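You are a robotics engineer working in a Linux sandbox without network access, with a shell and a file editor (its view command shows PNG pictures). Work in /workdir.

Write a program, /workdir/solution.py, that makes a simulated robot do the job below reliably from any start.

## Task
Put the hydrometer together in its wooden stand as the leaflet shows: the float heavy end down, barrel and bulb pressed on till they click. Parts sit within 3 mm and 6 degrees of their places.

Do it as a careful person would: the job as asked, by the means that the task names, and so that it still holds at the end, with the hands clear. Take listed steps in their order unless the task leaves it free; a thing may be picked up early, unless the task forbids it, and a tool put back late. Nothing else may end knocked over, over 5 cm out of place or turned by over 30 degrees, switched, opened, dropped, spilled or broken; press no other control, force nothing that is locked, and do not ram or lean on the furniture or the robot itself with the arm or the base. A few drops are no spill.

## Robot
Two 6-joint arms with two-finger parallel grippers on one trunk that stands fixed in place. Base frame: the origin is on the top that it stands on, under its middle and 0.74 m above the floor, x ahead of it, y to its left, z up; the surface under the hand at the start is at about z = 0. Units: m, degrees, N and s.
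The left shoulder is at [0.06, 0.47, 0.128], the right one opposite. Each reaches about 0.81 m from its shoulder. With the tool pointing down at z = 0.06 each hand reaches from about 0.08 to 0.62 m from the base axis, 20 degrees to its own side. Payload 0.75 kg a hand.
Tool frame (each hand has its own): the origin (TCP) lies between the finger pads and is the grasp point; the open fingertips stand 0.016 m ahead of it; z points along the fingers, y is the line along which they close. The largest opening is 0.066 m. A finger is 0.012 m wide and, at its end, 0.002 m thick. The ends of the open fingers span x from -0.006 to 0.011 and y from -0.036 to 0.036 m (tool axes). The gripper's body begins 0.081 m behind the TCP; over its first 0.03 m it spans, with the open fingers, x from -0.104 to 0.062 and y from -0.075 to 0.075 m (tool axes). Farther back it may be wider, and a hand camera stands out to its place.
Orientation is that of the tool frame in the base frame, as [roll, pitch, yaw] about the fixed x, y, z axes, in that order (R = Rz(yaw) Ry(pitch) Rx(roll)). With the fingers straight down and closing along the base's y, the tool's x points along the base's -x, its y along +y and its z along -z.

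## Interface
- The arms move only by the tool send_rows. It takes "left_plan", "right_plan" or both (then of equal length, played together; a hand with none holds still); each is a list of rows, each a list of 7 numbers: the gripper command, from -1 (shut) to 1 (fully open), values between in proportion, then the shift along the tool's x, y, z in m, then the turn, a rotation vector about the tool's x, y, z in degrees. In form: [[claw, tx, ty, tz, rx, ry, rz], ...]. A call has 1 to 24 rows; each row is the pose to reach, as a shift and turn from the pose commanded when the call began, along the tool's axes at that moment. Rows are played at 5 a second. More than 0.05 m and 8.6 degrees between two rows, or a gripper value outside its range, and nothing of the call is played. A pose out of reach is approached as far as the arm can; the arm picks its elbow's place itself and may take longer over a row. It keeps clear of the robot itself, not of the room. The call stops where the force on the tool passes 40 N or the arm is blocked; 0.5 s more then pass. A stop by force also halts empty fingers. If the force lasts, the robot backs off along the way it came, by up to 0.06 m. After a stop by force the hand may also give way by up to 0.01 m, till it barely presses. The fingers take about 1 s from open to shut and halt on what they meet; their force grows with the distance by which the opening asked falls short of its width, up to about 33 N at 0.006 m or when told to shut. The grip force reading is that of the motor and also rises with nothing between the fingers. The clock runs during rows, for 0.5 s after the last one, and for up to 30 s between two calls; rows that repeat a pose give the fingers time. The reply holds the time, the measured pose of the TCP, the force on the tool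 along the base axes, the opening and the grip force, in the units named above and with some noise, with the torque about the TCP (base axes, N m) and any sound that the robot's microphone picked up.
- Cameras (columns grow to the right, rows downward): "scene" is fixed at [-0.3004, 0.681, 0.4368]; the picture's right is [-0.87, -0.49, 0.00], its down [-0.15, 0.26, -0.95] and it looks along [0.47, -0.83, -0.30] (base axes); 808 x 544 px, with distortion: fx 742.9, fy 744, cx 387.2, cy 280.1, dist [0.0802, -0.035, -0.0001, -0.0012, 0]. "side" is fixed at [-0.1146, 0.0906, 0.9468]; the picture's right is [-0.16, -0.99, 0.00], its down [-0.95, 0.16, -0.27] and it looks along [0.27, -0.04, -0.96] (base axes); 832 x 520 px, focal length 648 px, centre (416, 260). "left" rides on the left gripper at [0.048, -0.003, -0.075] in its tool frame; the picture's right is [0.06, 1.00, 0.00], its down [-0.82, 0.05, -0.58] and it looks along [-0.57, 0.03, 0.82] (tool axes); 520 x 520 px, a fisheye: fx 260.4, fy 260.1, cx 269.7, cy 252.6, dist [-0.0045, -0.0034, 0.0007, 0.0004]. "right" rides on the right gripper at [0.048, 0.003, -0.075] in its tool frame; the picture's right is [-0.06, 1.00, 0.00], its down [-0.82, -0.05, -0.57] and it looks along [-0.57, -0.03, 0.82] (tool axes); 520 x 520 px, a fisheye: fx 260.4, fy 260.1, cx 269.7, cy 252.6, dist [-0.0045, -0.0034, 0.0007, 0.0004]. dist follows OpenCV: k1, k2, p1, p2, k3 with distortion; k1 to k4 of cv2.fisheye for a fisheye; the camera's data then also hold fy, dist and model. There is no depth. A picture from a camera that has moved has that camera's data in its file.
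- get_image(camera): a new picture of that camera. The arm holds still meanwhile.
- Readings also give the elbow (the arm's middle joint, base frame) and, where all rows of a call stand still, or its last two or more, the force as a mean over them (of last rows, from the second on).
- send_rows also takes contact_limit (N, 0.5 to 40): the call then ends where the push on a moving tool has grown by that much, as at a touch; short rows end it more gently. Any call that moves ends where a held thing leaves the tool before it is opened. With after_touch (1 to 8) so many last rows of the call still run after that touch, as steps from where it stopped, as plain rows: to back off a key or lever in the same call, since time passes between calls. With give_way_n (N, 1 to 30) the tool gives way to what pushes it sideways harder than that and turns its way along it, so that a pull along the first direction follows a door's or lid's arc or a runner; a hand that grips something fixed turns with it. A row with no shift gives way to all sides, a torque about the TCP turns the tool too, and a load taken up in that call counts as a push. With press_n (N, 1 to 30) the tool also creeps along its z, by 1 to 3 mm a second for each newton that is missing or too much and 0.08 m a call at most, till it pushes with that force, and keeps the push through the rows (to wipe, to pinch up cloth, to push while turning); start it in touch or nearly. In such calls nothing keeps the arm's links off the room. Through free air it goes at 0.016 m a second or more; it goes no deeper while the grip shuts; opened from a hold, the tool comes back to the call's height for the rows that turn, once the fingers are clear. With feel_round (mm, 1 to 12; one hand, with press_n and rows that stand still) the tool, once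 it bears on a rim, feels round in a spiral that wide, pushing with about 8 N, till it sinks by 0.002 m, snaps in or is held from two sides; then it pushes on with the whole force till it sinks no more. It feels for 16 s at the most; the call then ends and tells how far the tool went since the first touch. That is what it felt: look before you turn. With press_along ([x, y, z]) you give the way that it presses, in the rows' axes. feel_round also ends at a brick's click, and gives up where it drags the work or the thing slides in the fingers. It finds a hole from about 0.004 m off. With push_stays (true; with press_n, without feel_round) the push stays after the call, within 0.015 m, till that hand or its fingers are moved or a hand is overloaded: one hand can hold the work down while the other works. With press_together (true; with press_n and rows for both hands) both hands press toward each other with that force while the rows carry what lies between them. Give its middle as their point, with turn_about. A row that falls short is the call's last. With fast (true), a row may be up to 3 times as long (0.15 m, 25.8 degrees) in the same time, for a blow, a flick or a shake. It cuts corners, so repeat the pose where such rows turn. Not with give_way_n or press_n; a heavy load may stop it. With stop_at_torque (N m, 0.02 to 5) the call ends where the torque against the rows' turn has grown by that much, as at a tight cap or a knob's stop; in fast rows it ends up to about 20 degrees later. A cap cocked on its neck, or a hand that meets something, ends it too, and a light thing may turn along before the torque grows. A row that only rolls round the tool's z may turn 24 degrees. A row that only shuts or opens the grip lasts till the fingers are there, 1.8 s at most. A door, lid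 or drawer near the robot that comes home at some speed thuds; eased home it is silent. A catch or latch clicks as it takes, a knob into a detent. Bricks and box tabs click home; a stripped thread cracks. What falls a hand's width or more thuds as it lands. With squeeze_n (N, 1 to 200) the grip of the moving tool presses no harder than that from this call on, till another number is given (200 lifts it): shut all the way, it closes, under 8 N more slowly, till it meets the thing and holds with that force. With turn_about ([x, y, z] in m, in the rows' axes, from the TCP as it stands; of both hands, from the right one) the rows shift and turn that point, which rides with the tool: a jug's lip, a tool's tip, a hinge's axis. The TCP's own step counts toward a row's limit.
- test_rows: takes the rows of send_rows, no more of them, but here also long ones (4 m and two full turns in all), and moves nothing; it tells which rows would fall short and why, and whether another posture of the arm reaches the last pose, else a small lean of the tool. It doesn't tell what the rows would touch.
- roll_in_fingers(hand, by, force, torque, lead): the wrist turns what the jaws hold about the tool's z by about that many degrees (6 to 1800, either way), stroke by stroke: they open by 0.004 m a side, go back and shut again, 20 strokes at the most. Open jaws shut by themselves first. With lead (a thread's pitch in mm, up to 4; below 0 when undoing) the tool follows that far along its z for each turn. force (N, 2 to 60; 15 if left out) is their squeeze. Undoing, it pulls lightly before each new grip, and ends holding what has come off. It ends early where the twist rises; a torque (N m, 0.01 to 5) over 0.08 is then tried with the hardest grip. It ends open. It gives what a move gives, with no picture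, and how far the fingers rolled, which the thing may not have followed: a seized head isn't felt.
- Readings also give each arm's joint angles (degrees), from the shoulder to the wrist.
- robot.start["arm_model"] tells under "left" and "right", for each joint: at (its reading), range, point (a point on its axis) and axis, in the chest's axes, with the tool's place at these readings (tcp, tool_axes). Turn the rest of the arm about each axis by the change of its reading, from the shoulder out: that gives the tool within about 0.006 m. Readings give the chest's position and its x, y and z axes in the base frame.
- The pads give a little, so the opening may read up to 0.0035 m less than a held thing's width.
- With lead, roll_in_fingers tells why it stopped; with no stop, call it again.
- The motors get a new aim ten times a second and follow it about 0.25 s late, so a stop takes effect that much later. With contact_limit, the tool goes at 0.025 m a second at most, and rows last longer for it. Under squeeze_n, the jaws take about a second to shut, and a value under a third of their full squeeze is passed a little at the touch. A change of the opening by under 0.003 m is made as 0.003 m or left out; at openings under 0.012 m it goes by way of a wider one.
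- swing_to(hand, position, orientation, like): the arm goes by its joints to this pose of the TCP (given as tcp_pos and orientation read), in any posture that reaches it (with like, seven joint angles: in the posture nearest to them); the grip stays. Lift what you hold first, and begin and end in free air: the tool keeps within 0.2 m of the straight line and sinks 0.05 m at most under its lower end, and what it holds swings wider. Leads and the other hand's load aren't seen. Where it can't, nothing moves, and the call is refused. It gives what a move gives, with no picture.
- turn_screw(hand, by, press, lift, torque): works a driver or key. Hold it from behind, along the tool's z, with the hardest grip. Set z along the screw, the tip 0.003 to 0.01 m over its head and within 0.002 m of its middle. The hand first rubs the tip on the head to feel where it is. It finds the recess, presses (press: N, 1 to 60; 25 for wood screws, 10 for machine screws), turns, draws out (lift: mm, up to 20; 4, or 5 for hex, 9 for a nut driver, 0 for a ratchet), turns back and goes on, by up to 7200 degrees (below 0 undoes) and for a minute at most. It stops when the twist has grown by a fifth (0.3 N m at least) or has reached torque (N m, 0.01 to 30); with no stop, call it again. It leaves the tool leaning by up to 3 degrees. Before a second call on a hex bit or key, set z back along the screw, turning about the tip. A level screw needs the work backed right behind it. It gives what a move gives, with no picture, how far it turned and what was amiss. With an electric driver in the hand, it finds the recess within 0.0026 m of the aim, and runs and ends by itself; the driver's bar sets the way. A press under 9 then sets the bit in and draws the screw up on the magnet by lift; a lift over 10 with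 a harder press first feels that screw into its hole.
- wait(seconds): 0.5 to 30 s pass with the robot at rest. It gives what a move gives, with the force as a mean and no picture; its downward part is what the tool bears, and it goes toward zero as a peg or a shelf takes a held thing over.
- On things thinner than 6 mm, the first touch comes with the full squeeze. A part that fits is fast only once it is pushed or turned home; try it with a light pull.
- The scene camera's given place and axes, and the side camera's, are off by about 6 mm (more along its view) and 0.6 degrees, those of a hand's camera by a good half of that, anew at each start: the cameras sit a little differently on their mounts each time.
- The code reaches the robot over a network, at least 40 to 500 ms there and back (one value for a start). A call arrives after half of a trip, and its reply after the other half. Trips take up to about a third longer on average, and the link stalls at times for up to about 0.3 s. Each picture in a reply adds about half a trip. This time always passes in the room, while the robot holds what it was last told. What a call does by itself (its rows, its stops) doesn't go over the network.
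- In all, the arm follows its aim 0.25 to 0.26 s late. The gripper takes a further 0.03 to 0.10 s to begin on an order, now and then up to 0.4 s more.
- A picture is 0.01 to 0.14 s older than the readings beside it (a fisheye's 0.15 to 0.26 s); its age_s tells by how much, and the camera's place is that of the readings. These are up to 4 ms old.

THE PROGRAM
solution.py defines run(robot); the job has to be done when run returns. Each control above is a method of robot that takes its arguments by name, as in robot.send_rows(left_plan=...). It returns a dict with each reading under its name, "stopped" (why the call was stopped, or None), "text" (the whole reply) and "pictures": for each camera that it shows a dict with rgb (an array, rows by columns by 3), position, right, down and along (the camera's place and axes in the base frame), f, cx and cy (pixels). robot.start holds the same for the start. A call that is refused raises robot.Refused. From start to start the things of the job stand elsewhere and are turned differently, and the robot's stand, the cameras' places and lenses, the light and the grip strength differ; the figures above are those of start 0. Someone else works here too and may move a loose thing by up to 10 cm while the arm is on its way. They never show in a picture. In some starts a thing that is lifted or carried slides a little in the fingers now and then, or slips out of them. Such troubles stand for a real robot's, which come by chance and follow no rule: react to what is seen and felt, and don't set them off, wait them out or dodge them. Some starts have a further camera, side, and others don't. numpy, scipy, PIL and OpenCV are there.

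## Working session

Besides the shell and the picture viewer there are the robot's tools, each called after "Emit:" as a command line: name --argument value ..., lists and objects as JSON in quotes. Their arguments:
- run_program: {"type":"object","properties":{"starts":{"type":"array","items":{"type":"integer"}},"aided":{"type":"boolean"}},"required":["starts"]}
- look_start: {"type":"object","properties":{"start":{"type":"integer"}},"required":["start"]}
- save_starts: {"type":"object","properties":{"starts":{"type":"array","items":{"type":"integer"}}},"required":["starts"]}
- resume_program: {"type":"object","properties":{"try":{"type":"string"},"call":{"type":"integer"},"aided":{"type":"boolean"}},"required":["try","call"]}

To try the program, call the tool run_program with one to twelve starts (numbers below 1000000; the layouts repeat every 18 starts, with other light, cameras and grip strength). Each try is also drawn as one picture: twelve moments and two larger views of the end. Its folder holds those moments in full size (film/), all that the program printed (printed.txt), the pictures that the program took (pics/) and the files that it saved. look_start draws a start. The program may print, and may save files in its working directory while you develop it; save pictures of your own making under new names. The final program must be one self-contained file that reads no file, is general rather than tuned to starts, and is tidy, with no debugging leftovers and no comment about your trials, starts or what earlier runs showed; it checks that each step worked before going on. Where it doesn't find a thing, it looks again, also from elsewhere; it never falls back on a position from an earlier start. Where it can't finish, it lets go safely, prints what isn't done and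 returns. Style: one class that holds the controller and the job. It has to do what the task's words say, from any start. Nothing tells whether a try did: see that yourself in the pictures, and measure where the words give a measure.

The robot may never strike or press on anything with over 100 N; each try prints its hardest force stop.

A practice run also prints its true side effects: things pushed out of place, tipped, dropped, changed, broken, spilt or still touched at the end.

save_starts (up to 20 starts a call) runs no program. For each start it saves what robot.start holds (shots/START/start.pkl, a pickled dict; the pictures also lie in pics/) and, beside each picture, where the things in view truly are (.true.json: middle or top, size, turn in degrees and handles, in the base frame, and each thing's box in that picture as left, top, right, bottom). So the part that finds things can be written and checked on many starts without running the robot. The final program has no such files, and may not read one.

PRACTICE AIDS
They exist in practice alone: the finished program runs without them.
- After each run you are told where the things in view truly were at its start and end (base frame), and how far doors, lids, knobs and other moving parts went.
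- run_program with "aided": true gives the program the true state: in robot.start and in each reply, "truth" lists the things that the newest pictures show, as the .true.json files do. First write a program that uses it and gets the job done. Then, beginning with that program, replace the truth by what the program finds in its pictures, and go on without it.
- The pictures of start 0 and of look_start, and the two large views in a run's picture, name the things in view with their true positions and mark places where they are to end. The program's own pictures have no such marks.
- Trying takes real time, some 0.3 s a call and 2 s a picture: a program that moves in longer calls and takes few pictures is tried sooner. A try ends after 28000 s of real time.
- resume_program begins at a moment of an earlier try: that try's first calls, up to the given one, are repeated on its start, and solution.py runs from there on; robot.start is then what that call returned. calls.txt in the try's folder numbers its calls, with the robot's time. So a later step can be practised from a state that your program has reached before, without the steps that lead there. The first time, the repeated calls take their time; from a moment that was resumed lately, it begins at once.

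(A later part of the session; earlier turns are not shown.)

```bash
cd /workdir; sed -n 1,300p src/d_class.py
```

```text
# ---------------------------------------------------------------- controller and job

class Trouble(Exception):
    """A step did not go as planned."""


class Missing(Trouble):
    """A thing was not found by a search of the whole workplace."""


class Assembler:
    def __init__(self, robot):
        self.robot = robot
        self.random = np.random.default_rng(0)
        self.slots, size = {}, 0
        for name in (*SIDE, *MODELS):
            self.slots[name] = slice(size, size + (len(ARM_DOUBT) if name in SIDE else 6))
            size = self.slots[name].stop
        self.doubt = np.diag(np.r_[ARM_DOUBT, ARM_DOUBT, np.zeros(6 * len(MODELS))] ** 2)
        self.things, self.hints, self.done, self.heard, self.setbacks = {}, {}, [], '', 0
        self.arms = {hand: Record(angles=None, error=NO_ERROR.copy(), sag=np.zeros(6), claw=1., wide=OPENING,
                                  table=TABLE_COLOUR) for hand in SIDE}
        self.read(robot.start)
        for hand, arm in self.arms.items():
            arm.aim = arm.angles.copy()
            arm.mount = inverse(tool_frame(hand, arm.angles)) @ camera_frame(robot.start['pictures'][hand])

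    # ------------------------------------------------------------ what is known

    def read(self, reply):
        self.heard += reply.get('heard', '')
        for hand, arm in self.arms.items():
            sign = -SIDE[hand]
            angles = np.radians(reply[hand + '_joint angles'])[[0, 1, 3, 4, 5, 6]] * [sign, 1, 1, sign, 1, sign]
            axes = Rotation.from_euler('xyz', reply[hand + '_orientation'], degrees=True).as_matrix()
            self.note_posture(hand, angles, frame(axes, reply[hand + '_tcp_pos']))
            arm.opening, arm.squeeze = reply[hand + '_width'], reply[hand + '_finger_force']
            arm.force = np.array(reply[hand + '_contact_force'])

    def note_posture(self, hand, angles, tool):
        """Sharpens the coarse joint readings by the tool's pose, and lets the joints' play drift with the motion."""
        arm, nominal = self.arms[hand], tool_frame(hand, angles)
        scale = spread(.1, .1, .1, .04, .04, .04)
        slopes = jacobian(hand, angles) / scale[:, None]
        miss = (untwist(inverse(nominal) @ tool).reshape(2, 3) @ nominal[:3, :3].T).ravel() / scale
        angles = angles + np.linalg.solve(slopes.T @ slopes + np.eye(6) / (.06 * DEG) ** 2, slopes.T @ miss)
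        if arm.angles is not None:
            kept = np.exp(-np.abs(angles - arm.angles).max() / (15 * DEG))
            play = np.arange(len(self.doubt))[self.slots[hand]][PLAY]
            arm.error[PLAY] *= kept
            self.doubt[play] *= kept
            self.doubt[:, play] *= kept
            self.doubt[play, play] += (1 - kept ** 2) * ARM_DOUBT[PLAY] ** 2
        arm.angles = angles

    def pose(self, name, step=None):
        """Best guess of a tool's or thing's frame in the base frame, optionally after steps of the filter's state."""
        own = np.zeros(len(self.doubt))[self.slots[name]] if step is None else step[..., self.slots[name]]
        if name in SIDE:
            return tool_frame(name, self.arms[name].angles, self.arms[name].error + own)
        thing = self.things[name]
        return (self.pose(thing.carrier, step) if thing.carrier else np.eye(4)) @ thing.pose @ twist(own)

    def camera(self, hand, step=None):
        arm = self.arms[hand]
        error = arm.error + (0 if step is None else step[..., self.slots[hand]])
        return self.pose(hand, step) @ arm.mount @ twist(error[..., MOUNT])

    def expected(self, hand, name):
        """Where a camera should see a thing, how that depends on the filter's state, and its covariance."""
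        steps = np.r_[[np.zeros(len(self.doubt))], np.eye(len(self.doubt)) * 1e-6]
        poses = inverse(self.camera(hand, steps)) @ self.pose(name, steps)
        slopes = untwist(inverse(poses[0]) @ poses[1:]).T * 1e6
        return Record(pose=poses[0], slopes=slopes, doubt=slopes @ self.doubt @ slopes.T)

    def assume(self, name, pose, doubt, carrier=None):
        """Starts afresh with a thing at a pose, give or take some motion, both in its carrier's axes."""
        self.things[name] = Record(pose=pose, carrier=carrier, shape=MODELS[name])
        self.doubt[self.slots[name]] = self.doubt[:, self.slots[name]] = 0
        self.loosen(name, doubt)

    def loosen(self, name, doubt):
        """Allows for motion of a thing: about the finger pads if it is held, else about its own foot."""
        thing = self.things[name]
        root = np.kron(np.eye(2), thing.pose[:3, :3].T)
        if thing.carrier in SIDE:
            root[:3, 3:] = root[:3, :3] @ np.cross(np.eye(3), thing.pose[:3, 3] - PAD).T
        root *= doubt
        root[5] *= name in (*FIXTURES, 'collar')
        self.doubt[self.slots[name], self.slots[name]] += root @ root.T

    def disturbed(self, name):
        """Allows for a thing's having shifted in the fingers, or tilted on its host."""
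        self.loosen(name, WOBBLE if self.things[name].carrier in MODELS else ROLL if name in ROLLING else SLIDE)

    def absorb(self, guess, fit):
        floor = np.eye(6) + fit.sureness @ np.diag(spread(.15, .15, .15, .1, .1, .1) ** 2)
        sureness, pull = np.linalg.solve(floor, fit.sureness), np.linalg.solve(floor, fit.pull)
        gain = self.doubt @ guess.slopes.T @ np.linalg.inv(np.eye(6) + sureness @ guess.doubt)
        step = gain @ pull
        self.doubt -= gain @ sureness @ guess.slopes @ self.doubt
        self.doubt = (self.doubt + self.doubt.T) / 2
        for hand, arm in self.arms.items():
            arm.error += step[self.slots[hand]]
        for name, thing in self.things.items():
            thing.pose = thing.pose @ twist(step[self.slots[name]])

    def held(self, hand):
        return next((name for name, thing in self.things.items() if thing.carrier == hand), None)

    # ------------------------------------------------------------ seeing

    def take_view(self, hand):
        arm = self.arms[hand]
        picture = self.robot.get_image(camera=hand)['pictures'][hand]
        rgb = picture['rgb'].astype(np.float32)
        rays = sight_lines(picture, np.dstack(np.meshgrid(*map(np.arange, rgb.shape[1::-1])))[::4, ::4])
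        colours = cv2.blur(rgb, (5, 5))[::4, ::4][self.over_workplace(hand, rays, 0) & (rays[..., Z] > .6)]
        colours = colours[colours.min(1) > 30]
        greenness = colours[:, 1] ** 2 / (colours[:, 0] * colours[:, 2])
        if len(colours) > 200:
            arm.table = np.median(colours[greenness > .9 * np.percentile(greenness, 90)], 0)
        image = (rgb * (TABLE_COLOUR / arm.table)).astype(np.float32)
        view = Record(hand=hand, picture=picture, rays=rays, image=image)
        if not self.held(hand) and arm.opening > .03:
            self.fit_fingers(view)
        rim = cv2.resize(rays[..., Z], rgb.shape[1::-1]) < np.cos(60 * DEG)
        view.hidden = rim | finger_mask(picture, self.expected(hand, hand).pose, arm.opening)
        view.paints = np.where(view.hidden, np.uint8(UNSEEN), paints_of(view.image))
        return view

    @staticmethod
    def hit(camera, rays, height):
        """Where sight lines meet a level plane."""
        rays = rays @ camera[:3, :3].T
        return camera[:3, 3] + rays * ((height - camera[Z, 3]) / np.minimum(rays[..., Z], -1e-3))[..., None]

    def over_workplace(self, hand, rays, height):
        spots = self.hit(self.camera(hand), rays, height)[..., :2]
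        return ((spots > WORKPLACE[0]) & (spots < WORKPLACE[1])).all(-1)

    def fit_fingers(self, view):
        guess, opening = self.expected(view.hand, view.hand), self.arms[view.hand].opening
        reaches = (24, 16, 10, 5, 3, 2) if guess.doubt[X, X] > (1.5 * MM) ** 2 else (3, 2)
        fit = self.fit(view, guess, guess.pose, lambda pose: finger_outline(view.picture, pose, opening), reaches)
        if fit.support > .6:
            self.absorb(guess, fit)

    def others(self, view, name):
        """Drawings of all that may hide a thing."""
        back, clear = inverse(self.camera(view.hand)), (name, 'barrel') if name == 'float' else (name,)
        return [drawing(view.picture, thing.shape, back @ self.pose(other))
                for other, thing in self.things.items() if other not in clear]

    def visible_edges(self, view, name, pose, others):
        shape = self.things[name].shape
        edges = outline(view.picture, shape, pose)
        labels = render(view.hidden, others + [drawing(view.picture, shape, pose)])
        inside, outside = (lookup(labels, edges.pixels + edges.normals * gap) for gap in (-1.4, 2))
        edges.shown = (inside == shape.label + edges.paints) & (outside != UNSEEN) & (outside % 16 != edges.paints)
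        edges.deep = lookup(labels, edges.pixels - edges.normals * 5.5) == inside
        edges.covered = (inside > 0) & (inside // 16 != shape.label // 16) | (outside == UNSEEN)
        edges.bare = lookup(labels, edges.pixels + edges.normals * 6) == 0
        return edges

    @staticmethod
    def fit(view, guess, pose, edges_at, reaches=(4, 3, 2, 1.5)):
        """Pulls an outline onto the picture's edges, held back by the guess."""
        result = Record(pose=pose, support=0, amount=0, strain=0)
        for index, reach in enumerate(reaches):
            if index % 2 == 0:
                edges = edges_at(result.pose)
            if edges.weights.sum() < 4:
                return Record(pose=pose, support=0, amount=0, strain=0)
            pixels, slopes = pixel_slopes(view.picture, result.pose, edges.points)
            offsets, strengths = find_edges(view.image, pixels, edges.normals, edges.paints, reach)
            rows = np.einsum('nk,nkj->nj', edges.normals, slopes)
            step = untwist(inverse(guess.pose) @ result.pose)
            targets = offsets + rows @ step
            for width in (1, .5, .35):
                misses = targets - rows @ step
                weights = edges.weights * np.clip((strengths - 3) / 10, 0, 1) / (1 + (misses / width / reach) ** 2) ** 2
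                levers = weights[:, None] * (rows - weights @ rows / (weights.sum() + 1 / EDGE_BIAS ** 2))
                result.sureness, result.pull = levers.T @ rows, levers.T @ targets
                force = np.linalg.solve(np.eye(6) + result.sureness @ guess.doubt, result.pull)
                step = guess.doubt @ force
            telling = edges.weights * np.where(edges.paints == GLASS, .15, 1)
            result.pose, result.strain, result.amount = guess.pose @ twist(step), step @ force, telling.sum()
            result.support = telling @ ((strengths > 5) / (1 + np.abs(targets - rows @ step) ** 3)) / result.amount
        return result

    def search(self, view, guess, edges, count=400):
        """The pose, among those that the guess allows, whose outline best parts the right paints from the rest."""
        edges = subset(edges, edges.shown & (edges.paints != GLASS))
        if edges.weights.sum() < 4:
            return guess.pose, 0
        edges = subset(edges, self.random.choice(len(edges.weights), 60, p=edges.weights / edges.weights.sum()))
        gaps = np.where(edges.deep & (np.arange(60) % 2 == 0), 5, 1.8)[:, None] * edges.normals
        distances = length(apply(guess.pose, edges.points))[:, None]
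        probes = np.concatenate([sight_lines(view.picture, edges.pixels + sign * gaps) * distances for sign in (-1, 1)])
        probes = apply(inverse(guess.pose), probes)
        paints = np.where(edges.paints == OCHRE, YELLOW, edges.paints)
        sizes, axes = np.linalg.eigh(guess.doubt)
        best = np.zeros(6)
        for scale in (1.2, .4, .15):
            draws = best + self.random.normal(size=(count, 6)) * scale * (np.arange(count) > 0)[:, None]
            poses = guess.pose @ twist(draws @ (axes * np.sqrt(np.abs(sizes))).T)
            inside, outside = np.split(lookup(view.paints, project(view.picture, apply(poses, probes))), 2, 1)
            seen = (inside != UNSEEN) & (outside != UNSEEN)
            right = (inside == paints).astype(int) - (outside == paints)
            scores = (right * seen).sum(1) / np.maximum(seen.sum(1), 45)
            winner = np.argmax(scores - .004 * (draws ** 2).sum(1))
            best = draws[winner]
        return poses[winner], scores[winner]

    def match(self, view, name, others, guess, reaches=(4, 3, 2, 1.5)):
        """Fits a thing near a guess. None if too little of it should be in sight."""
        edges = self.visible_edges(view, name, guess.pose, others)
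        if edges.weights @ edges.shown < max(8, .3 * edges.weights @ edges.covered):
            return None

        def edges_at(pose):
            found = self.visible_edges(view, name, pose, others)
            return subset(found, found.shown)

        slopes = pixel_slopes(view.picture, guess.pose, edges.points[edges.shown])[1]
        sway = np.sqrt(np.einsum('nki,ij,nkj->n', slopes, guess.doubt, slopes).mean())
        starts = [guess.pose, self.search(view, guess, edges)[0]] if sway > 1.5 else [guess.pose]
        fits = [self.fit(view, guess, start, edges_at, reaches) for start in starts]
        return max(fits, key=lambda fit: fit.support - .003 * fit.strain)

    def held_shape(self, name):
        thing, shape = self.things[name], MODELS[name]
        arm = self.arms[thing.carrier]
        share = (arm.opening + PAD_GIVE * arm.squeeze) / STEPS[name].width
        if share < SQUASHED_BELOW.get(name, 0):
            return squashed(shape, thing.pose[Y, :3], share)
        return Record(**{**vars(shape), 'meshes': [WHOLE_FLOAT]}) if name == 'float' else shape

    def track(self, view, name):
        """True if the thing is seen where it is expected, False if it is missed there, None if that is hidden."""
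        thing, others = self.things[name], self.others(view, name)
        if thing.carrier in SIDE:
            thing.shape = self.held_shape(name)
        elif thing.carrier and name == 'float':
            view = Record(**{**vars(view), 'image': view.image * THROUGH_GLASS})
        for second_try in (False, True):
            guess = self.expected(view.hand, name)
            fit = self.match(view, name, others, guess)
            if fit is None:
                return None
            self.trace(view, name, fit)
            if second_try or not thing.carrier or fit.support > .6 and fit.strain < 15:
                break
            self.disturbed(name)
        if fit.support > .5 and fit.strain < 40:
            self.absorb(guess, fit)
            return True
        return False

    def patches(self, view, name):
        """Sight lines to the patches of a thing's paint that have about its size, the likeliest first."""
        sign, camera = SIGNS[name], self.camera(view.hand)
        inside = self.over_workplace(view.hand, view.rays, 0) | self.over_workplace(view.hand, view.rays, sign.mark[0, Z])
        mask = np.uint8(view.paints == MODELS[name].paint) & cv2.resize(np.uint8(inside), view.paints.shape[::-1])
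        groups = cv2.connectedComponents(cv2.dilate(mask, np.ones((5, 5))))[1]
        counts, *sums = (np.bincount(groups[rows, columns], weights, 1) for weights in (None, columns, rows))
        rays = sight_lines(view.picture, np.transpose(sums)[counts > 0] / counts[counts > 0, None])
        reaches = length(self.hit(camera, rays, sign.mark[0, Z]) - camera[:3, 3])
        misfits = np.abs(np.log(counts[counts > 0] * (reaches / view.picture['f']) ** 2 / sign.area))
        likely = (misfits < (2.5 if name in RACKS else 1.3)) & (reaches < (.48 if name in PARTS else .58))
        return rays[likely][np.argsort(misfits[likely])[:6]]

    def suppose(self, view, name, pose, wobble):
        """Enters a thing at a trial pose. The guess is pinned to the sight line through its patch."""
        sign = SIGNS[name]
        self.assume(name, pose, spread(80, 80, 0 if name in FIXTURES else 1.5 + wobble / 5, wobble, wobble, 15))
        guess = self.expected(view.hand, name)
        slopes = pixel_slopes(view.picture, guess.pose, sign.mark)[1][0]
        leeway = view.picture['f'] * (.25 * np.sqrt(sign.area) + 2 * MM) / length(apply(guess.pose, sign.mark)[0])
        shared = guess.doubt @ slopes.T
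        guess.doubt = guess.doubt - shared @ np.linalg.solve(slopes @ shared + np.eye(2) * leeway ** 2, shared.T)
        return guess

    def trial_poses(self, view, name):
        sign, camera = SIGNS[name], self.camera(view.hand)
        plates = [solid for other in FIXTURES if other in self.things and other != name
                  for solid in placed(self.pose(other), MODELS[other].solids)]
        for ray in self.patches(view, name):
            for rest in sign.rests:
                for pose in rest.poses:
                    mark = apply(pose, sign.mark)[0]
                    low, high = (shift(*self.hit(camera, ray, floor + mark[Z]) - mark) @ pose for floor in (0, 8 * MM))
                    gap = distance(plates, np.r_[low[:2, 3], 0])
                    if gap > 0 or rest.wobble > 5:
                        yield low, rest.wobble
                    if gap < 8 * MM and rest.wobble < 5 and name in PARTS:
```

```bash
cd /workdir; sed -n 301,570p src/d_class.py
```

```text
                        yield high, rest.wobble

    def convincing(self, view, name, fit, others):
        """Most of the thing is in sight, it has its paint, and it is not a drawing on white paper."""
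        edges = self.visible_edges(view, name, fit.pose, others)
        fit.share = (edges.weights @ edges.shown) / (edges.weights @ (edges.shown | edges.covered) + 1)
        painted = subset(edges, edges.shown & (edges.paints == MODELS[name].paint))
        fit.filled = (lookup(view.paints, painted.pixels - painted.normals * 2) == painted.paints).sum() / (len(painted.paints) + 1)
        around = lookup(view.paints, edges.pixels + edges.normals * 6)[edges.shown & edges.bare]
        fit.paper = (around == WHITE).sum() / (len(around) + 15)
        return fit.amount > 14 and fit.strain < 25 and fit.share > .7 and fit.paper < (.08 if name in FIXTURES else .3) and fit.filled > (.4 if name not in ('barrel', 'float') else -1)

    def detect(self, view, name):
        """Looks for a thing anywhere in the picture. If it is not there, what was believed before stands."""
        before = dict(self.things), self.doubt.copy()
        others, trials, finds = self.others(view, name), [], []
        for pose, wobble in self.trial_poses(view, name):
            guess = self.suppose(view, name, pose, wobble)
            edges = self.visible_edges(view, name, guess.pose, others)
            trials.append((self.search(view, guess, edges, 150)[1] - .01 * wobble, pose, wobble))
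        for score, pose, wobble in sorted(trials, key=lambda trial: -trial[0])[:6]:
            fit = self.match(view, name, others, self.suppose(view, name, pose, wobble), (6, 4, 3, 2, 1.5, 1.5))
            if fit and fit.amount:
                fit.merit, fit.trial, fit.score = fit.support - .008 * wobble - .002 * fit.strain, (pose, wobble), score
                fit.ok = self.convincing(view, name, fit, others)
                self.trace(view, name, fit)
                if fit.ok and fit.merit > .5:
                    finds.append((fit.merit, fit, pose, wobble))
        self.things, self.doubt = before
        if not finds:
            return False
        merit, fit, pose, wobble = max(finds, key=lambda find: find[0])
        self.hints[name] = apply(self.camera(view.hand) @ fit.pose, SIGNS[name].mark / 2)[0]
        if merit < (.8 if name in FIXTURES else .65):
            return False
        self.suppose(view, name, pose, wobble)
        self.absorb(self.expected(view.hand, name), fit)
        return True

    def locate_leaflet(self, views):
        """Finds the leaflet, if it stands in front where the arms pass, as a sloping white sheet in all views."""
        best = np.array([.35, 0, -90 * DEG])
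        for scale in (1, .3, .1):
            draws = best + self.random.uniform(-1, 1, (2000, 3)) * scale * (.13, .3, 45 * DEG)
            poses = shift(draws[:, X], draws[:, Y], 0) @ turn(Z, draws[:, 2])
            on, off = (np.hstack([lookup(view.paints, project(view.picture, apply(inverse(view.camera) @ poses, probes)))
                                  for view in views]) for probes in (ON_SHEET, OFF_SHEET))
            sheets = (on == WHITE).sum(1) - 3 * (on == TABLE).sum(1)
            winner = np.argmax(sheets - 3 * (off == WHITE).sum(1) + (off == TABLE).sum(1))
            best = draws[winner]
        print_colour = 0
        for view in views:
            labels = render(view.hidden, [drawing(view.picture, MODELS['leaflet'], inverse(view.camera) @ poses[winner])])
            print_colour += ((labels % 16 == WHITE) & (view.paints == RED)).sum()
        if sheets[winner] > 0 and print_colour > 100:
            self.assume('leaflet', poses[winner], np.zeros(6))

    def trace(self, *a):
        pass

    def look(self, hand, wanted=()):
        """Takes a picture and tracks all that is known. Wanted things that are not where they were are sought."""
        view, seen = self.take_view(hand), {}
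        for name in (*FIXTURES, *PARTS):
            seen[name] = self.track(view, name) if name in self.things else False
            if seen[name] is False and name in wanted:
                seen[name] = self.detect(view, name)
        view.seen, view.camera = seen, self.camera(hand)
        return view

    # ------------------------------------------------------------ planning

    def angles_for(self, hand, tool):
        """The joint readings at which the tool truly has these poses."""
        angles = ideal_angles(hand, tool)
        for _ in range(3):
            slip = inverse(tool_frame(hand, angles, self.arms[hand].error)) @ tool_frame(hand, angles)
            angles = ideal_angles(hand, tool @ slip)
        return angles

    def obstacles(self, hand, ignore=()):
        solids = ROOM + MAST + ARM_FEET
        for name, thing in self.things.items():
            if name not in ignore and thing.carrier != hand:
                solids += placed(self.pose(name), MODELS[name].solids)
        other, = set(SIDE) - {hand}
        frames = joint_frames(other, self.parking(other))
        return solids + placed(frames[2], [drum(55, -50, 350)]) + placed(frames[5], [box(210, 170, -250, 20, -35)])

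    def cargo_balls(self, name, grip):
        balls = []
        for solid in placed(grip, MODELS[name].solids):
            radius, half = solid.half
            size = min(radius, half)
            ring = np.r_[circle(radius - size)[::6], [(0, 0)]] if radius > size else np.zeros((1, 2))
            spots = np.array([(*xy, z) for xy in ring for z in np.linspace(size - half, half - size, int(half / size) + 1)])
            balls += [(*spot, size) for spot in apply(solid.pose, spots)]
        return np.array(balls)

    def clearance(self, hand, angles, opening, solids, cargo=np.zeros((0, 4)), finger_solids=None):
        """Least gap between the arm and anything else. The fingers need less room than the rest."""
        _, shoulder, elbow, _, _, tool = joint_frames(hand, angles, self.arms[hand].error)
        links = ((tool, HAND_BALLS), (elbow, FOREARM_BALLS), (shoulder, UPPER_ARM_BALLS))
        centres = np.concatenate([apply(pose, balls[:, :3]) for pose, balls in links], -2)
        gaps = [distance(solids, centres) - np.concatenate([balls[:, 3] for _, balls in links]) - 4 * MM]
        tips = np.r_[finger_balls(opening), cargo]
        gaps.append(distance(solids if finger_solids is None else finger_solids, apply(tool, tips[:, :3])) - tips[:, 3])
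        outer = np.r_[HAND_BALLS[HAND_BALLS[:, X] != 0], tips[::6]]
        for link, solid in ((shoulder, drum(45, 0, 320)), (elbow, drum(22, 0, 270))):
            own = distance([solid], apply(inverse(link) @ tool, outer[:, :3])) - outer[:, 3]
            gaps.append(np.where(own > 0, np.inf, own))
        return np.concatenate(gaps, -1).min(-1)

    def room_at(self, hand, tools, *surroundings, **options):
        """Joint readings for tool poses, and the clearance there: minus infinity where the arm cannot go."""
        angles = self.angles_for(hand, tools)
        usable = joint_room(hand, angles) > 0
        gaps = np.full(usable.shape, -np.inf)
        if usable.any():
            gaps[usable] = self.clearance(hand, angles[usable], *surroundings, **options)
        return angles, gaps

    def spaced(self, hand, start, end, step=.03):
        """Postures from start (left out) to end, close enough together to be rows."""
        tools = tool_frame(hand, np.linspace(start, end, 13))
        moves = untwist(inverse(tools[:-1]) @ tools[1:])
        count = 12 * max(length(moves[:, :3]).max() / step, length(moves[:, 3:]).max() / (step * 240 * DEG))
        return np.linspace(start, end, int(count) + 2)[1:]

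    def route(self, hand, goal):
        """Postures to pass through on the way to a goal, as well clear of everything as can be."""
        arm, solids, name = self.arms[hand], self.obstacles(hand), self.held(hand)
        cargo = self.cargo_balls(name, self.things[name].pose) if name else np.zeros((0, 4))
        ends = np.array([arm.angles, goal])
        end_gaps = self.clearance(hand, ends, arm.opening, solids, cargo)
        end_tools = tool_frame(hand, ends, arm.error)

        def free(start, end):
            path = self.spaced(hand, start, end, .015)
            gone = length(tool_frame(hand, path, arm.error)[:, None, :3, 3] - end_tools[:, :3, 3])
            needed = np.minimum((end_gaps - 2 * MM + .15 * gone).min(1), margin)
            return (self.clearance(hand, path, arm.opening, solids, cargo) > needed).all()

        for margin in np.array([20, 20, 17, 17, 14, 14, 11, 11]) * MM:
            if free(*ends):
                return [goal]
            offsets = self.random.normal(size=(150, 1, 3)) * self.random.uniform(0, .06, (150, 1, 1))
            offsets[..., Z] += np.linspace(.02, .22, 150)[:, None]
            vias = self.angles_for(hand, shift(*np.moveaxis(offsets, -1, 0)) @ end_tools).reshape(-1, 6)
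            blend = self.random.random((len(vias), 1))
            vias = np.r_[vias, vias * blend + self.random.permutation(vias) * (1 - blend)]
            vias = vias[joint_room(hand, vias) > 0]
            vias = vias[self.clearance(hand, vias, arm.opening, solids, cargo) > margin + 2 * MM]
            costs = [length((vias - end) * (3, 3, 2, 1, 1, .4)) for end in ends]
            for via in vias[np.argsort(costs[0] + costs[1])[:25]]:
                if free(ends[0], via) and free(via, goal):
                    return [via, goal]
            exits = [[via for via in vias[np.argsort(cost)[:90:3]] if free(end, via)] for end, cost in zip(ends, costs)]
            for first in exits[0][::3]:
                for second in exits[1][::3]:
                    if free(first, second):
                        return [first, second, goal]
        raise Trouble('there is no free way for the %s arm' % hand)

    # ------------------------------------------------------------ moving

    def play(self, hand, aims, **options):
        """Sends joint aims as rows. False if the arm was stopped or fell short."""
        arm = self.arms[hand]
        for first in range(0, len(aims), 24):
            batch = aims[first:first + 24]
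            moves = untwist(inverse(tool_frame(hand, arm.aim)) @ tool_frame(hand, batch))
            rows = np.c_[np.full(len(batch), arm.claw), moves[:, :3], moves[:, 3:] / DEG].tolist()
            reply = self.robot.send_rows(**{hand + '_plan': rows}, **options)
            self.read(reply)
            if reply['stopped'] or any('out of reach' in key for key in reply):
                arm.aim = arm.angles.copy()
                return False
            arm.aim = batch[-1]
        return True

    def follow(self, hand, path, **options):
        """Leads each joint by its sag and friction so that it comes to rest on the path's end, and learns the sag."""
        arm = self.arms[hand]
        before, wanted = arm.angles, path[-1] - arm.angles
        lead = np.where(np.abs(wanted) > .04 * DEG, arm.sag + np.sign(wanted) * FRICTION, arm.aim - arm.angles - wanted)
        if not self.play(hand, np.r_[path, path[-1:]] + lead, **options):
            raise Trouble('the %s arm was held up' % hand)
        lag, moved = arm.aim - arm.angles, arm.angles - before
        arm.sag += .6 * (np.abs(moved) > .2 * DEG) * (lag - np.sign(moved) * FRICTION - arm.sag)
        arm.sag = np.clip(arm.sag, lag - FRICTION, lag + FRICTION)

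    def travel(self, hand, goal):
        for via in self.route(hand, goal):
            self.follow(hand, self.spaced(hand, self.arms[hand].angles, via))

    def glide(self, hand, tool, step=.008, **options):
        """Moves the tool along a straight line."""
        start = self.pose(hand)
        move = untwist(inverse(start) @ tool)
        count = int(max(length(move[:3]) / step, length(move[3:]) / (3 * DEG))) + 1
        path = self.angles_for(hand, start @ twist(np.linspace(0, 1, count + 1)[1:, None] * move))
        if joint_room(hand, path).min() < -.9 * DEG:
            raise Trouble('the %s arm cannot reach that far' % hand)
        self.follow(hand, path, **options)

    def nudge(self, hand, move):
        """A short change of the aim, which is the steadiest way to place the tool."""
        before, after = self.angles_for(hand, np.array([np.eye(4), shift(*move)]) @ self.pose(hand))
        shares = np.r_[np.linspace(0, 1, int(length(move) / (4 * MM)) + 2)[1:], 1]
        if not self.play(hand, self.arms[hand].aim + np.outer(shares, after - before)):
            raise Trouble('the %s arm was held up' % hand)

    def swing(self, hand, angles):
        """A move by the joints, which also makes the robot's own aim known."""
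        arm, tool, sign = self.arms[hand], tool_frame(hand, angles), -SIDE[hand]
        like = np.insert(angles * [sign, 1, 1, sign, 1, sign], 2, 0) / DEG
        orientation = Rotation.from_matrix(tool[:3, :3]).as_euler('xyz', degrees=True)
        self.read(self.robot.swing_to(hand=hand, position=tool[:3, 3].tolist(), orientation=orientation.tolist(),
                                      like=like.tolist()))
        arm.aim, arm.sag = angles, np.zeros(6)

    def set_opening(self, hand, opening, **options):
        arm = self.arms[hand]
        arm.claw = float(np.clip(2 * opening / OPENING - 1, -1, 1))
        for _ in range(5):
            before = arm.opening
            self.play(hand, np.array([arm.aim] * 2), **options)
            if min(abs(arm.opening - before), abs(arm.opening - opening) / 10) < .3 * MM:
                break

    @staticmethod
    def parking(hand):
        return ideal_angles(hand, shift(.33, .43 * SIDE[hand], .3) @ pointing(0, 0))

    def wake(self):
        """Lifts both hands above the leaflet and takes them to their own sides."""
        for hand, arm in self.arms.items():
            parking = self.parking(hand)
            for goal in (np.r_[arm.angles[0], parking[1:5], arm.angles[5]], parking):
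                self.follow(hand, self.spaced(hand, arm.angles, goal))
            self.swing(hand, parking)

    def view_spot(self, hands, spot, reach, lean, azimuth=None):
        """Takes a hand to where its camera has a spot in sight, and returns that hand, or None if none gets there."""
        grid = np.meshgrid(np.arange(0, 360, 15) * DEG, np.arange(-20, 70, 10) * DEG, reach * np.array([.8, 1, 1.3]))
        azimuths, leans, reaches = (values.ravel() for values in grid)
        tools = shift(*spot) @ pointing(azimuths, leans) @ shift(0, 0, -reaches)
        choices = []
        for hand in hands:
            angles, gaps = self.room_at(hand, tools, OPENING, self.obstacles(hand) + [HEADROOM])
            costs = (np.abs(leans - lean) + 2 * np.abs(np.log(reaches / reach)) + np.where(gaps > 20 * MM, 0, np.inf)
                     + .05 * length(angles - self.arms[hand].angles))
            if azimuth is not None:
                costs += 1 - np.cos(azimuths - azimuth)
            choices.append((costs.min(), hand, angles[costs.argmin()]))
        cost, hand, angles = min(choices, key=lambda choice: choice[0])
        if cost == np.inf:
            return None
        self.engage(hand)
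        self.travel(hand, angles)
        if self.arms[hand].claw < 1 and not self.held(hand):
            self.set_opening(hand, OPENING)
        return hand

    def engage(self, hand):
        other, = set(SIDE) - {hand}
        if length(self.arms[other].angles - self.parking(other)) > 10 * DEG:
            self.travel(other, self.parking(other))
```

```bash
cd /workdir; sed -n 1,250p src/e_job.py
```

```text
    # ------------------------------------------------------------ finding things

    def survey(self):
        self.wake()
        views = []
        for hand, side in SIDE.items():
            for x, y, azimuth in ((.19, .25, -90), (.19, .04, -90), (.2, .15, 0)):
                if self.view_spot([hand], (x, y * side, 0), .27, 0, azimuth * side * DEG):
                    views.append(self.look(hand, [name for name in SIGNS if name not in RACKS]))
        self.locate_leaflet(views)
        for name in RACKS.values():
            if name not in self.things and name in self.hints:
                self.scan(name, [self.hints[name]] * 3)
        for name in ('stand', *PARTS):
            if name not in self.things:
                self.find(name)
        return True

    def forget(self, name):
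        if name in self.things:
            self.hints[name] = self.pose(name)[:3, 3] * (1, 1, 0)
            del self.things[name]

    def scan(self, name, spots):
        """Looks at spots, from changing sides, until a thing is found. A glimpse of it is followed up at once."""
        wanted = [name] + [fixture for fixture in FIXTURES if fixture not in self.things]
        spots, glimpses = list(spots), 0
        self.hints.pop(name, None)
        for count in itertools.count():
            if name in self.hints and glimpses < 6:
                spots.insert(0, self.hints.pop(name))
                glimpses += 1
            if not spots:
                return False
            azimuth = (180, 250, 110, 215)[count % 4] * DEG
            hand = self.view_spot(SIDE, spots.pop(0), .16 if name in RACKS else .2, 30 * DEG, azimuth)
            if hand and self.look(hand, wanted).seen[name]:
                return True

    def find(self, name):
        """Looks for a thing where it is likeliest to be, and then all over the workplace."""
        self.forget(name)
        likely = [self.hints[name]] if name in self.hints else []
        if RACKS.get(name) in self.things:
            likely.append(self.pose(RACKS[name])[:3, 3] + (0, 0, .08))
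        grid = np.array([(x, y, 0) for x in (.04, .19, .34) for y in np.linspace(-.34, .34, 5)])
        grid = grid[np.argsort(length(grid - (likely or grid)[0]))]
        if not self.scan(name, likely * 3 + list(grid) * 3):
            raise Missing('the %s is nowhere to be seen' % name)

    # ------------------------------------------------------------ choosing a grip

    def seated(self, name, height):
        """The frame on the axis of a part's host at some height."""
        return self.pose(STEPS[name].host) @ shift(0, 0, height)

    @staticmethod
    def tightness(gaps, rooms):
        return np.where(gaps > 0, 0, np.inf) + 3 * (np.exp(-np.abs(gaps) / (5 * MM)) + np.exp(-np.abs(rooms) / (2 * DEG)))

    def way_costs(self, hand, ways, *surroundings, **options):
        """How awkward it is to pass through each of some sequences of tool poses (the first axis runs along them)."""
        gaps, rooms = np.full(ways.shape[1:-2], np.inf), np.full(ways.shape[1:-2], np.inf)
        for tools in ways:
            left = gaps > 0
            angles, gap = self.room_at(hand, tools[left], *surroundings, **options)
            gaps[left], rooms[left] = np.minimum(gaps[left], gap), np.minimum(rooms[left], joint_room(hand, angles))
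        return self.tightness(gaps, rooms)

    def place_options(self, hand, name, grips, opening):
        """For each grip (the tool in the part's axes), the best turn about the host's axis, and what that costs."""
        task, turns = STEPS[name], turn(Z, np.arange(0, 360, 10) * DEG)
        heights = task.seat if name in SNAPPING else task.release, task.entry + 25 * MM
        ways = [self.seated(name, height) @ turns @ grips[:, None] for height in heights]
        if name == 'bulb':
            square = turn(Z, np.arctan2(-grips[:, X, Y], grips[:, Y, Y]))
            ways += [self.seated(name, task.entry) @ turns @ (square @ foot @ inverse(square) @ grips)[:, None]
                     for foot in (HOOK_STARTS[0], turn(Y, HOOK_TILT))]
        ways = np.array(ways)
        costs = self.way_costs(hand, ways, opening, self.obstacles(hand, (name,)), finger_solids=ROOM)
        forearm = joint_frames(hand, ideal_angles(hand, ways[0]))[3]
        levers = np.cross(ways[0, ..., :3, 3] - forearm[..., :3, 3], (0, 0, 1))
        costs += np.abs((levers * forearm[..., :3, Z]).sum(-1)) * (12 if name in SNAPPING else 3)
        return turns[costs.argmin(1)], costs.min(1)

    def spins(self, name, pose):
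        """Turns about a part's axis at which the fingers may close on it."""
        return turn(Z, np.arctan2(pose[Z, Y], pose[Z, X]) + np.arange(0, 360, 6) * DEG)

    def choose_grip(self, name, pose, direct=True):
        """The hand and grip that best suit where the part lies and, if direct, also where it has to go."""
        task, choice = STEPS[name], Record(cost=np.inf)
        least, best_lean, most = task.leans
        leans = np.arange(least, most + DEG, 5 * DEG) if direct else np.arange(-150, 151, 10) * DEG
        for hand in SIDE:
            solids = self.obstacles(hand, (name,))
            for rank, spot in enumerate(task.grips):
                for narrow, opening in enumerate(np.minimum(task.width + np.array([20, 10]) * MM, OPENING)):
                    grips = shift(0, 0, spot.height) @ pointing(0, leans) @ inverse(spot.pad)
                    costs = np.abs(leans - best_lean) * (2 if direct else .3) + .5 * rank + narrow
                    if direct:
                        costs += self.place_options(hand, name, grips, opening)[1]
                    hopeful = costs < choice.cost
                    grips, costs = self.spins(name, pose) @ grips[hopeful, None], costs[hopeful, None]
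                    tools = pose @ grips
                    ways = np.array([tools, tools @ shift(0, 0, -.02), tools @ shift(0, 0, -.05),
                                     shift(0, 0, task.lift) @ tools])
                    costs = costs + 5 * tools[..., Z, Y] ** 2 + self.way_costs(
                        hand, ways, opening, solids + placed(pose, MODELS[name].solids), finger_solids=solids)
                    costs += self.random.random(costs.shape) ** .2 * max(self.setbacks - 1, 0)
                    if costs.size and costs.min() < choice.cost:
                        best = np.unravel_index(costs.argmin(), costs.shape)
                        choice = Record(cost=costs[best], hand=hand, grip=grips[best], height=spot.height, opening=opening)
        return choice

    # ------------------------------------------------------------ taking and leaving a part

    def hover(self, name):
        """Brings an open hand before a part and makes sure that the part is still as it was. Returns the grip."""
        for _ in range(6):
            if name not in self.things:
                self.find(name)
            thing, pose = self.things[name], self.pose(name)
            choice = self.choose_grip(name, pose)
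            if choice.cost > AWKWARD:
                makeshift = self.choose_grip(name, pose, direct=False)
                choice = makeshift if makeshift.cost + 6 < choice.cost else choice
            if choice.cost == np.inf:
                self.forget(name)
                continue
            self.engage(choice.hand)
            self.set_opening(choice.hand, choice.opening)
            self.travel(choice.hand, self.angles_for(choice.hand, pose @ choice.grip @ shift(0, 0, -.05)))
            if not self.look(choice.hand, [name]).seen[name]:
                self.forget(name)
            elif self.things[name] is thing and np.abs(untwist(inverse(pose) @ self.pose(name))[3:]).max() < 8 * DEG:
                return choice
        raise Trouble('the %s cannot be gripped where it is' % name)

    def approach(self, hand, name, goal):
        """Takes the open fingers round a part, to a pose that each new look at the part may correct."""
        self.glide(hand, goal() @ shift(0, 0, -.02))
        if self.look(hand).seen[name] is False:
            raise Trouble('the %s has moved' % name)
        for _ in range(4):
            miss = (goal() - self.pose(hand))[:3, 3]
            if length(miss) < MM:
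                break
            self.nudge(hand, miss if length(miss) < 6 * MM else miss * .8)
        if self.look(hand).seen[name] is False:
            raise Trouble('the %s has moved' % name)

    def grasp(self, name, squeeze):
        choice = self.hover(name)
        hand, arm = choice.hand, self.arms[choice.hand]
        self.approach(hand, name, lambda: self.pose(name) @ choice.grip)
        arm.wide = choice.opening
        self.set_opening(hand, 0, squeeze_n=squeeze)
        if not .55 * STEPS[name].width < arm.opening < STEPS[name].width + 6 * MM:
            raise Trouble('the fingers did not close on the %s' % name)
        arm.shut, arm.grip_height, arm.misses = arm.opening, choice.height, 0
        self.square_up(hand, name, spread(1.5, .5, 1.5, .7, 3, .7))
        return hand

    def square_up(self, hand, name, doubt):
        """The flat pads centre what they hold and lay its axis in their own plane."""
        height = self.arms[hand].grip_height
        held = inverse(self.pose(hand)) @ self.pose(name) @ shift(0, 0, height)
        held = frame(swung(held, held[:3, Z] * (1, 0, 1)), held[:3, 3] * (1, 0, 1))
        self.assume(name, held @ shift(0, 0, -height), doubt, hand)

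    def check_hold(self, hand, name):
        """Measures anew how a part sits in the fingers, and how its host stands."""
        arm = self.arms[hand]
        if arm.opening < .6 * arm.shut:
            raise Trouble('the %s has slipped out' % name)
        arm.misses = arm.misses + 1 if self.look(hand).seen[name] is False else 0
        if arm.misses:
            raise Trouble('the %s is not seen in the fingers' % name)

    def pick(self, name):
        hand = self.grasp(name, STEPS[name].squeeze)
        if not self.entered(name):
            self.glide(hand, shift(0, 0, STEPS[name].lift) @ self.pose(hand), .005)
        self.loosen(name, spread(.5, .5, .5, 1, 2, 1))
        self.check_hold(hand, name)
        return hand

    def withdraw(self, hand, moves):
        """Shifts the tool by the first of some moves that the arm has room for, if any."""
        exits = shift(*moves.T) @ self.pose(hand)
        usable = self.room_at(hand, exits, self.arms[hand].opening, ROOM + MAST + ARM_FEET)[1] > 0
        if usable.any():
            self.glide(hand, exits[usable.argmax()])

    def let_go(self, hand):
        """Opens the fingers and draws them back, or else up. What they held is taken to stay about where it was."""
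        name = self.held(hand)
        if name:
            self.assume(name, self.pose(name), spread(3, 3, 3, 4, 4, 4))
        self.set_opening(hand, self.arms[hand].wide)
        ways = [unit((0, 0, up) - (1 - up) * self.pose(hand)[:3, Z]) for up in (0, .5, 1)]
        self.withdraw(hand, np.array([way * far for way in ways for far in (.06, .04)]))

    def set_down(self, hand, name):
        """Lays the held part on a free spot, so that it can be taken with a better grip."""
        grip, solids = inverse(self.things[name].pose), self.obstacles(hand)
        spots = np.array([(x, y * SIDE[hand], 0) for x in np.arange(.1, .33, .03) for y in np.arange(0, .33, .03)])
        spots = spots[np.argsort(-distance(solids[1:], spots + (0, 0, 5 * MM)))[:24]]
        rests = np.array([rest.poses[0] for rest in SIGNS[name].rests if rest.wobble < 5 or name == 'nozzle'])
        rests = (rests[:, None] @ turn(Z, np.arange(0, 360, 5) * DEG)).reshape(-1, 4, 4)
        rests = rests[np.abs((rests @ grip)[:, Z, Y]) < .35]
        rests = rests[np.argsort((rests @ grip)[:, Z, Z])[:6]]
        middle = np.array([[0, 0, SIGNS[name].mark[0, Z] / (2 if name in RACKS else 1)]])
        rests = shift(*(apply(rests, middle)[:, 0] * (-1, -1, 0)).T) @ rests
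        poses = shift(*spots.T)[:, None, None] @ turn(Z, np.arange(0, 360, 20) * DEG)[:, None] @ rests
        poses = poses.reshape(-1, 4, 4)
        ways = np.array([poses @ grip, shift(0, 0, .04) @ poses @ grip, poses @ grip @ shift(0, 0, -.06)])
        costs = self.way_costs(hand, ways, self.arms[hand].wide, solids) + self.random.random(len(poses))
        best = Record(cost=np.inf)
        for index in np.argsort(costs)[:min(20, np.isfinite(costs).sum())]:
            cost = costs[index] + min(self.choose_grip(name, poses[index]).cost, 20)
            if cost < best.cost:
                best = Record(cost=cost, pose=poses[index])
            if cost < 3.5:
                break
        if best.cost == np.inf:
            raise Trouble('there is no place to put the %s down' % name)
        self.travel(hand, self.angles_for(hand, shift(0, 0, .04) @ best.pose @ grip))
        self.look(hand)
        self.glide(hand, shift(0, 0, 10 * MM) @ best.pose @ inverse(self.things[name].pose))
        self.lower(hand, name, best.pose, -2 * MM)
        self.let_go(hand)
        self.look(hand, [name])

    # ------------------------------------------------------------ putting a part in its place

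    def aligned(self, name, seat):
        """The tool's pose that has the held part's axis on that of a frame, with its foot at the origin."""
        return frame(swung(self.pose(name), seat[:3, Z]), seat[:3, 3]) @ inverse(self.things[name].pose)

    def foot(self, name, axis):
        return (inverse(axis) @ self.pose(name))[:3, 3]

    def entered(self, name):
        pose = inverse(self.seated(name, STEPS[name].entry)) @ self.pose(name)
        return pose[Z, 3] < -4 * MM and length(pose[:2, 3]) < 5 * MM and pose[Z, Z] > np.cos(12 * DEG)

    def mouth(self, hand, name):
```

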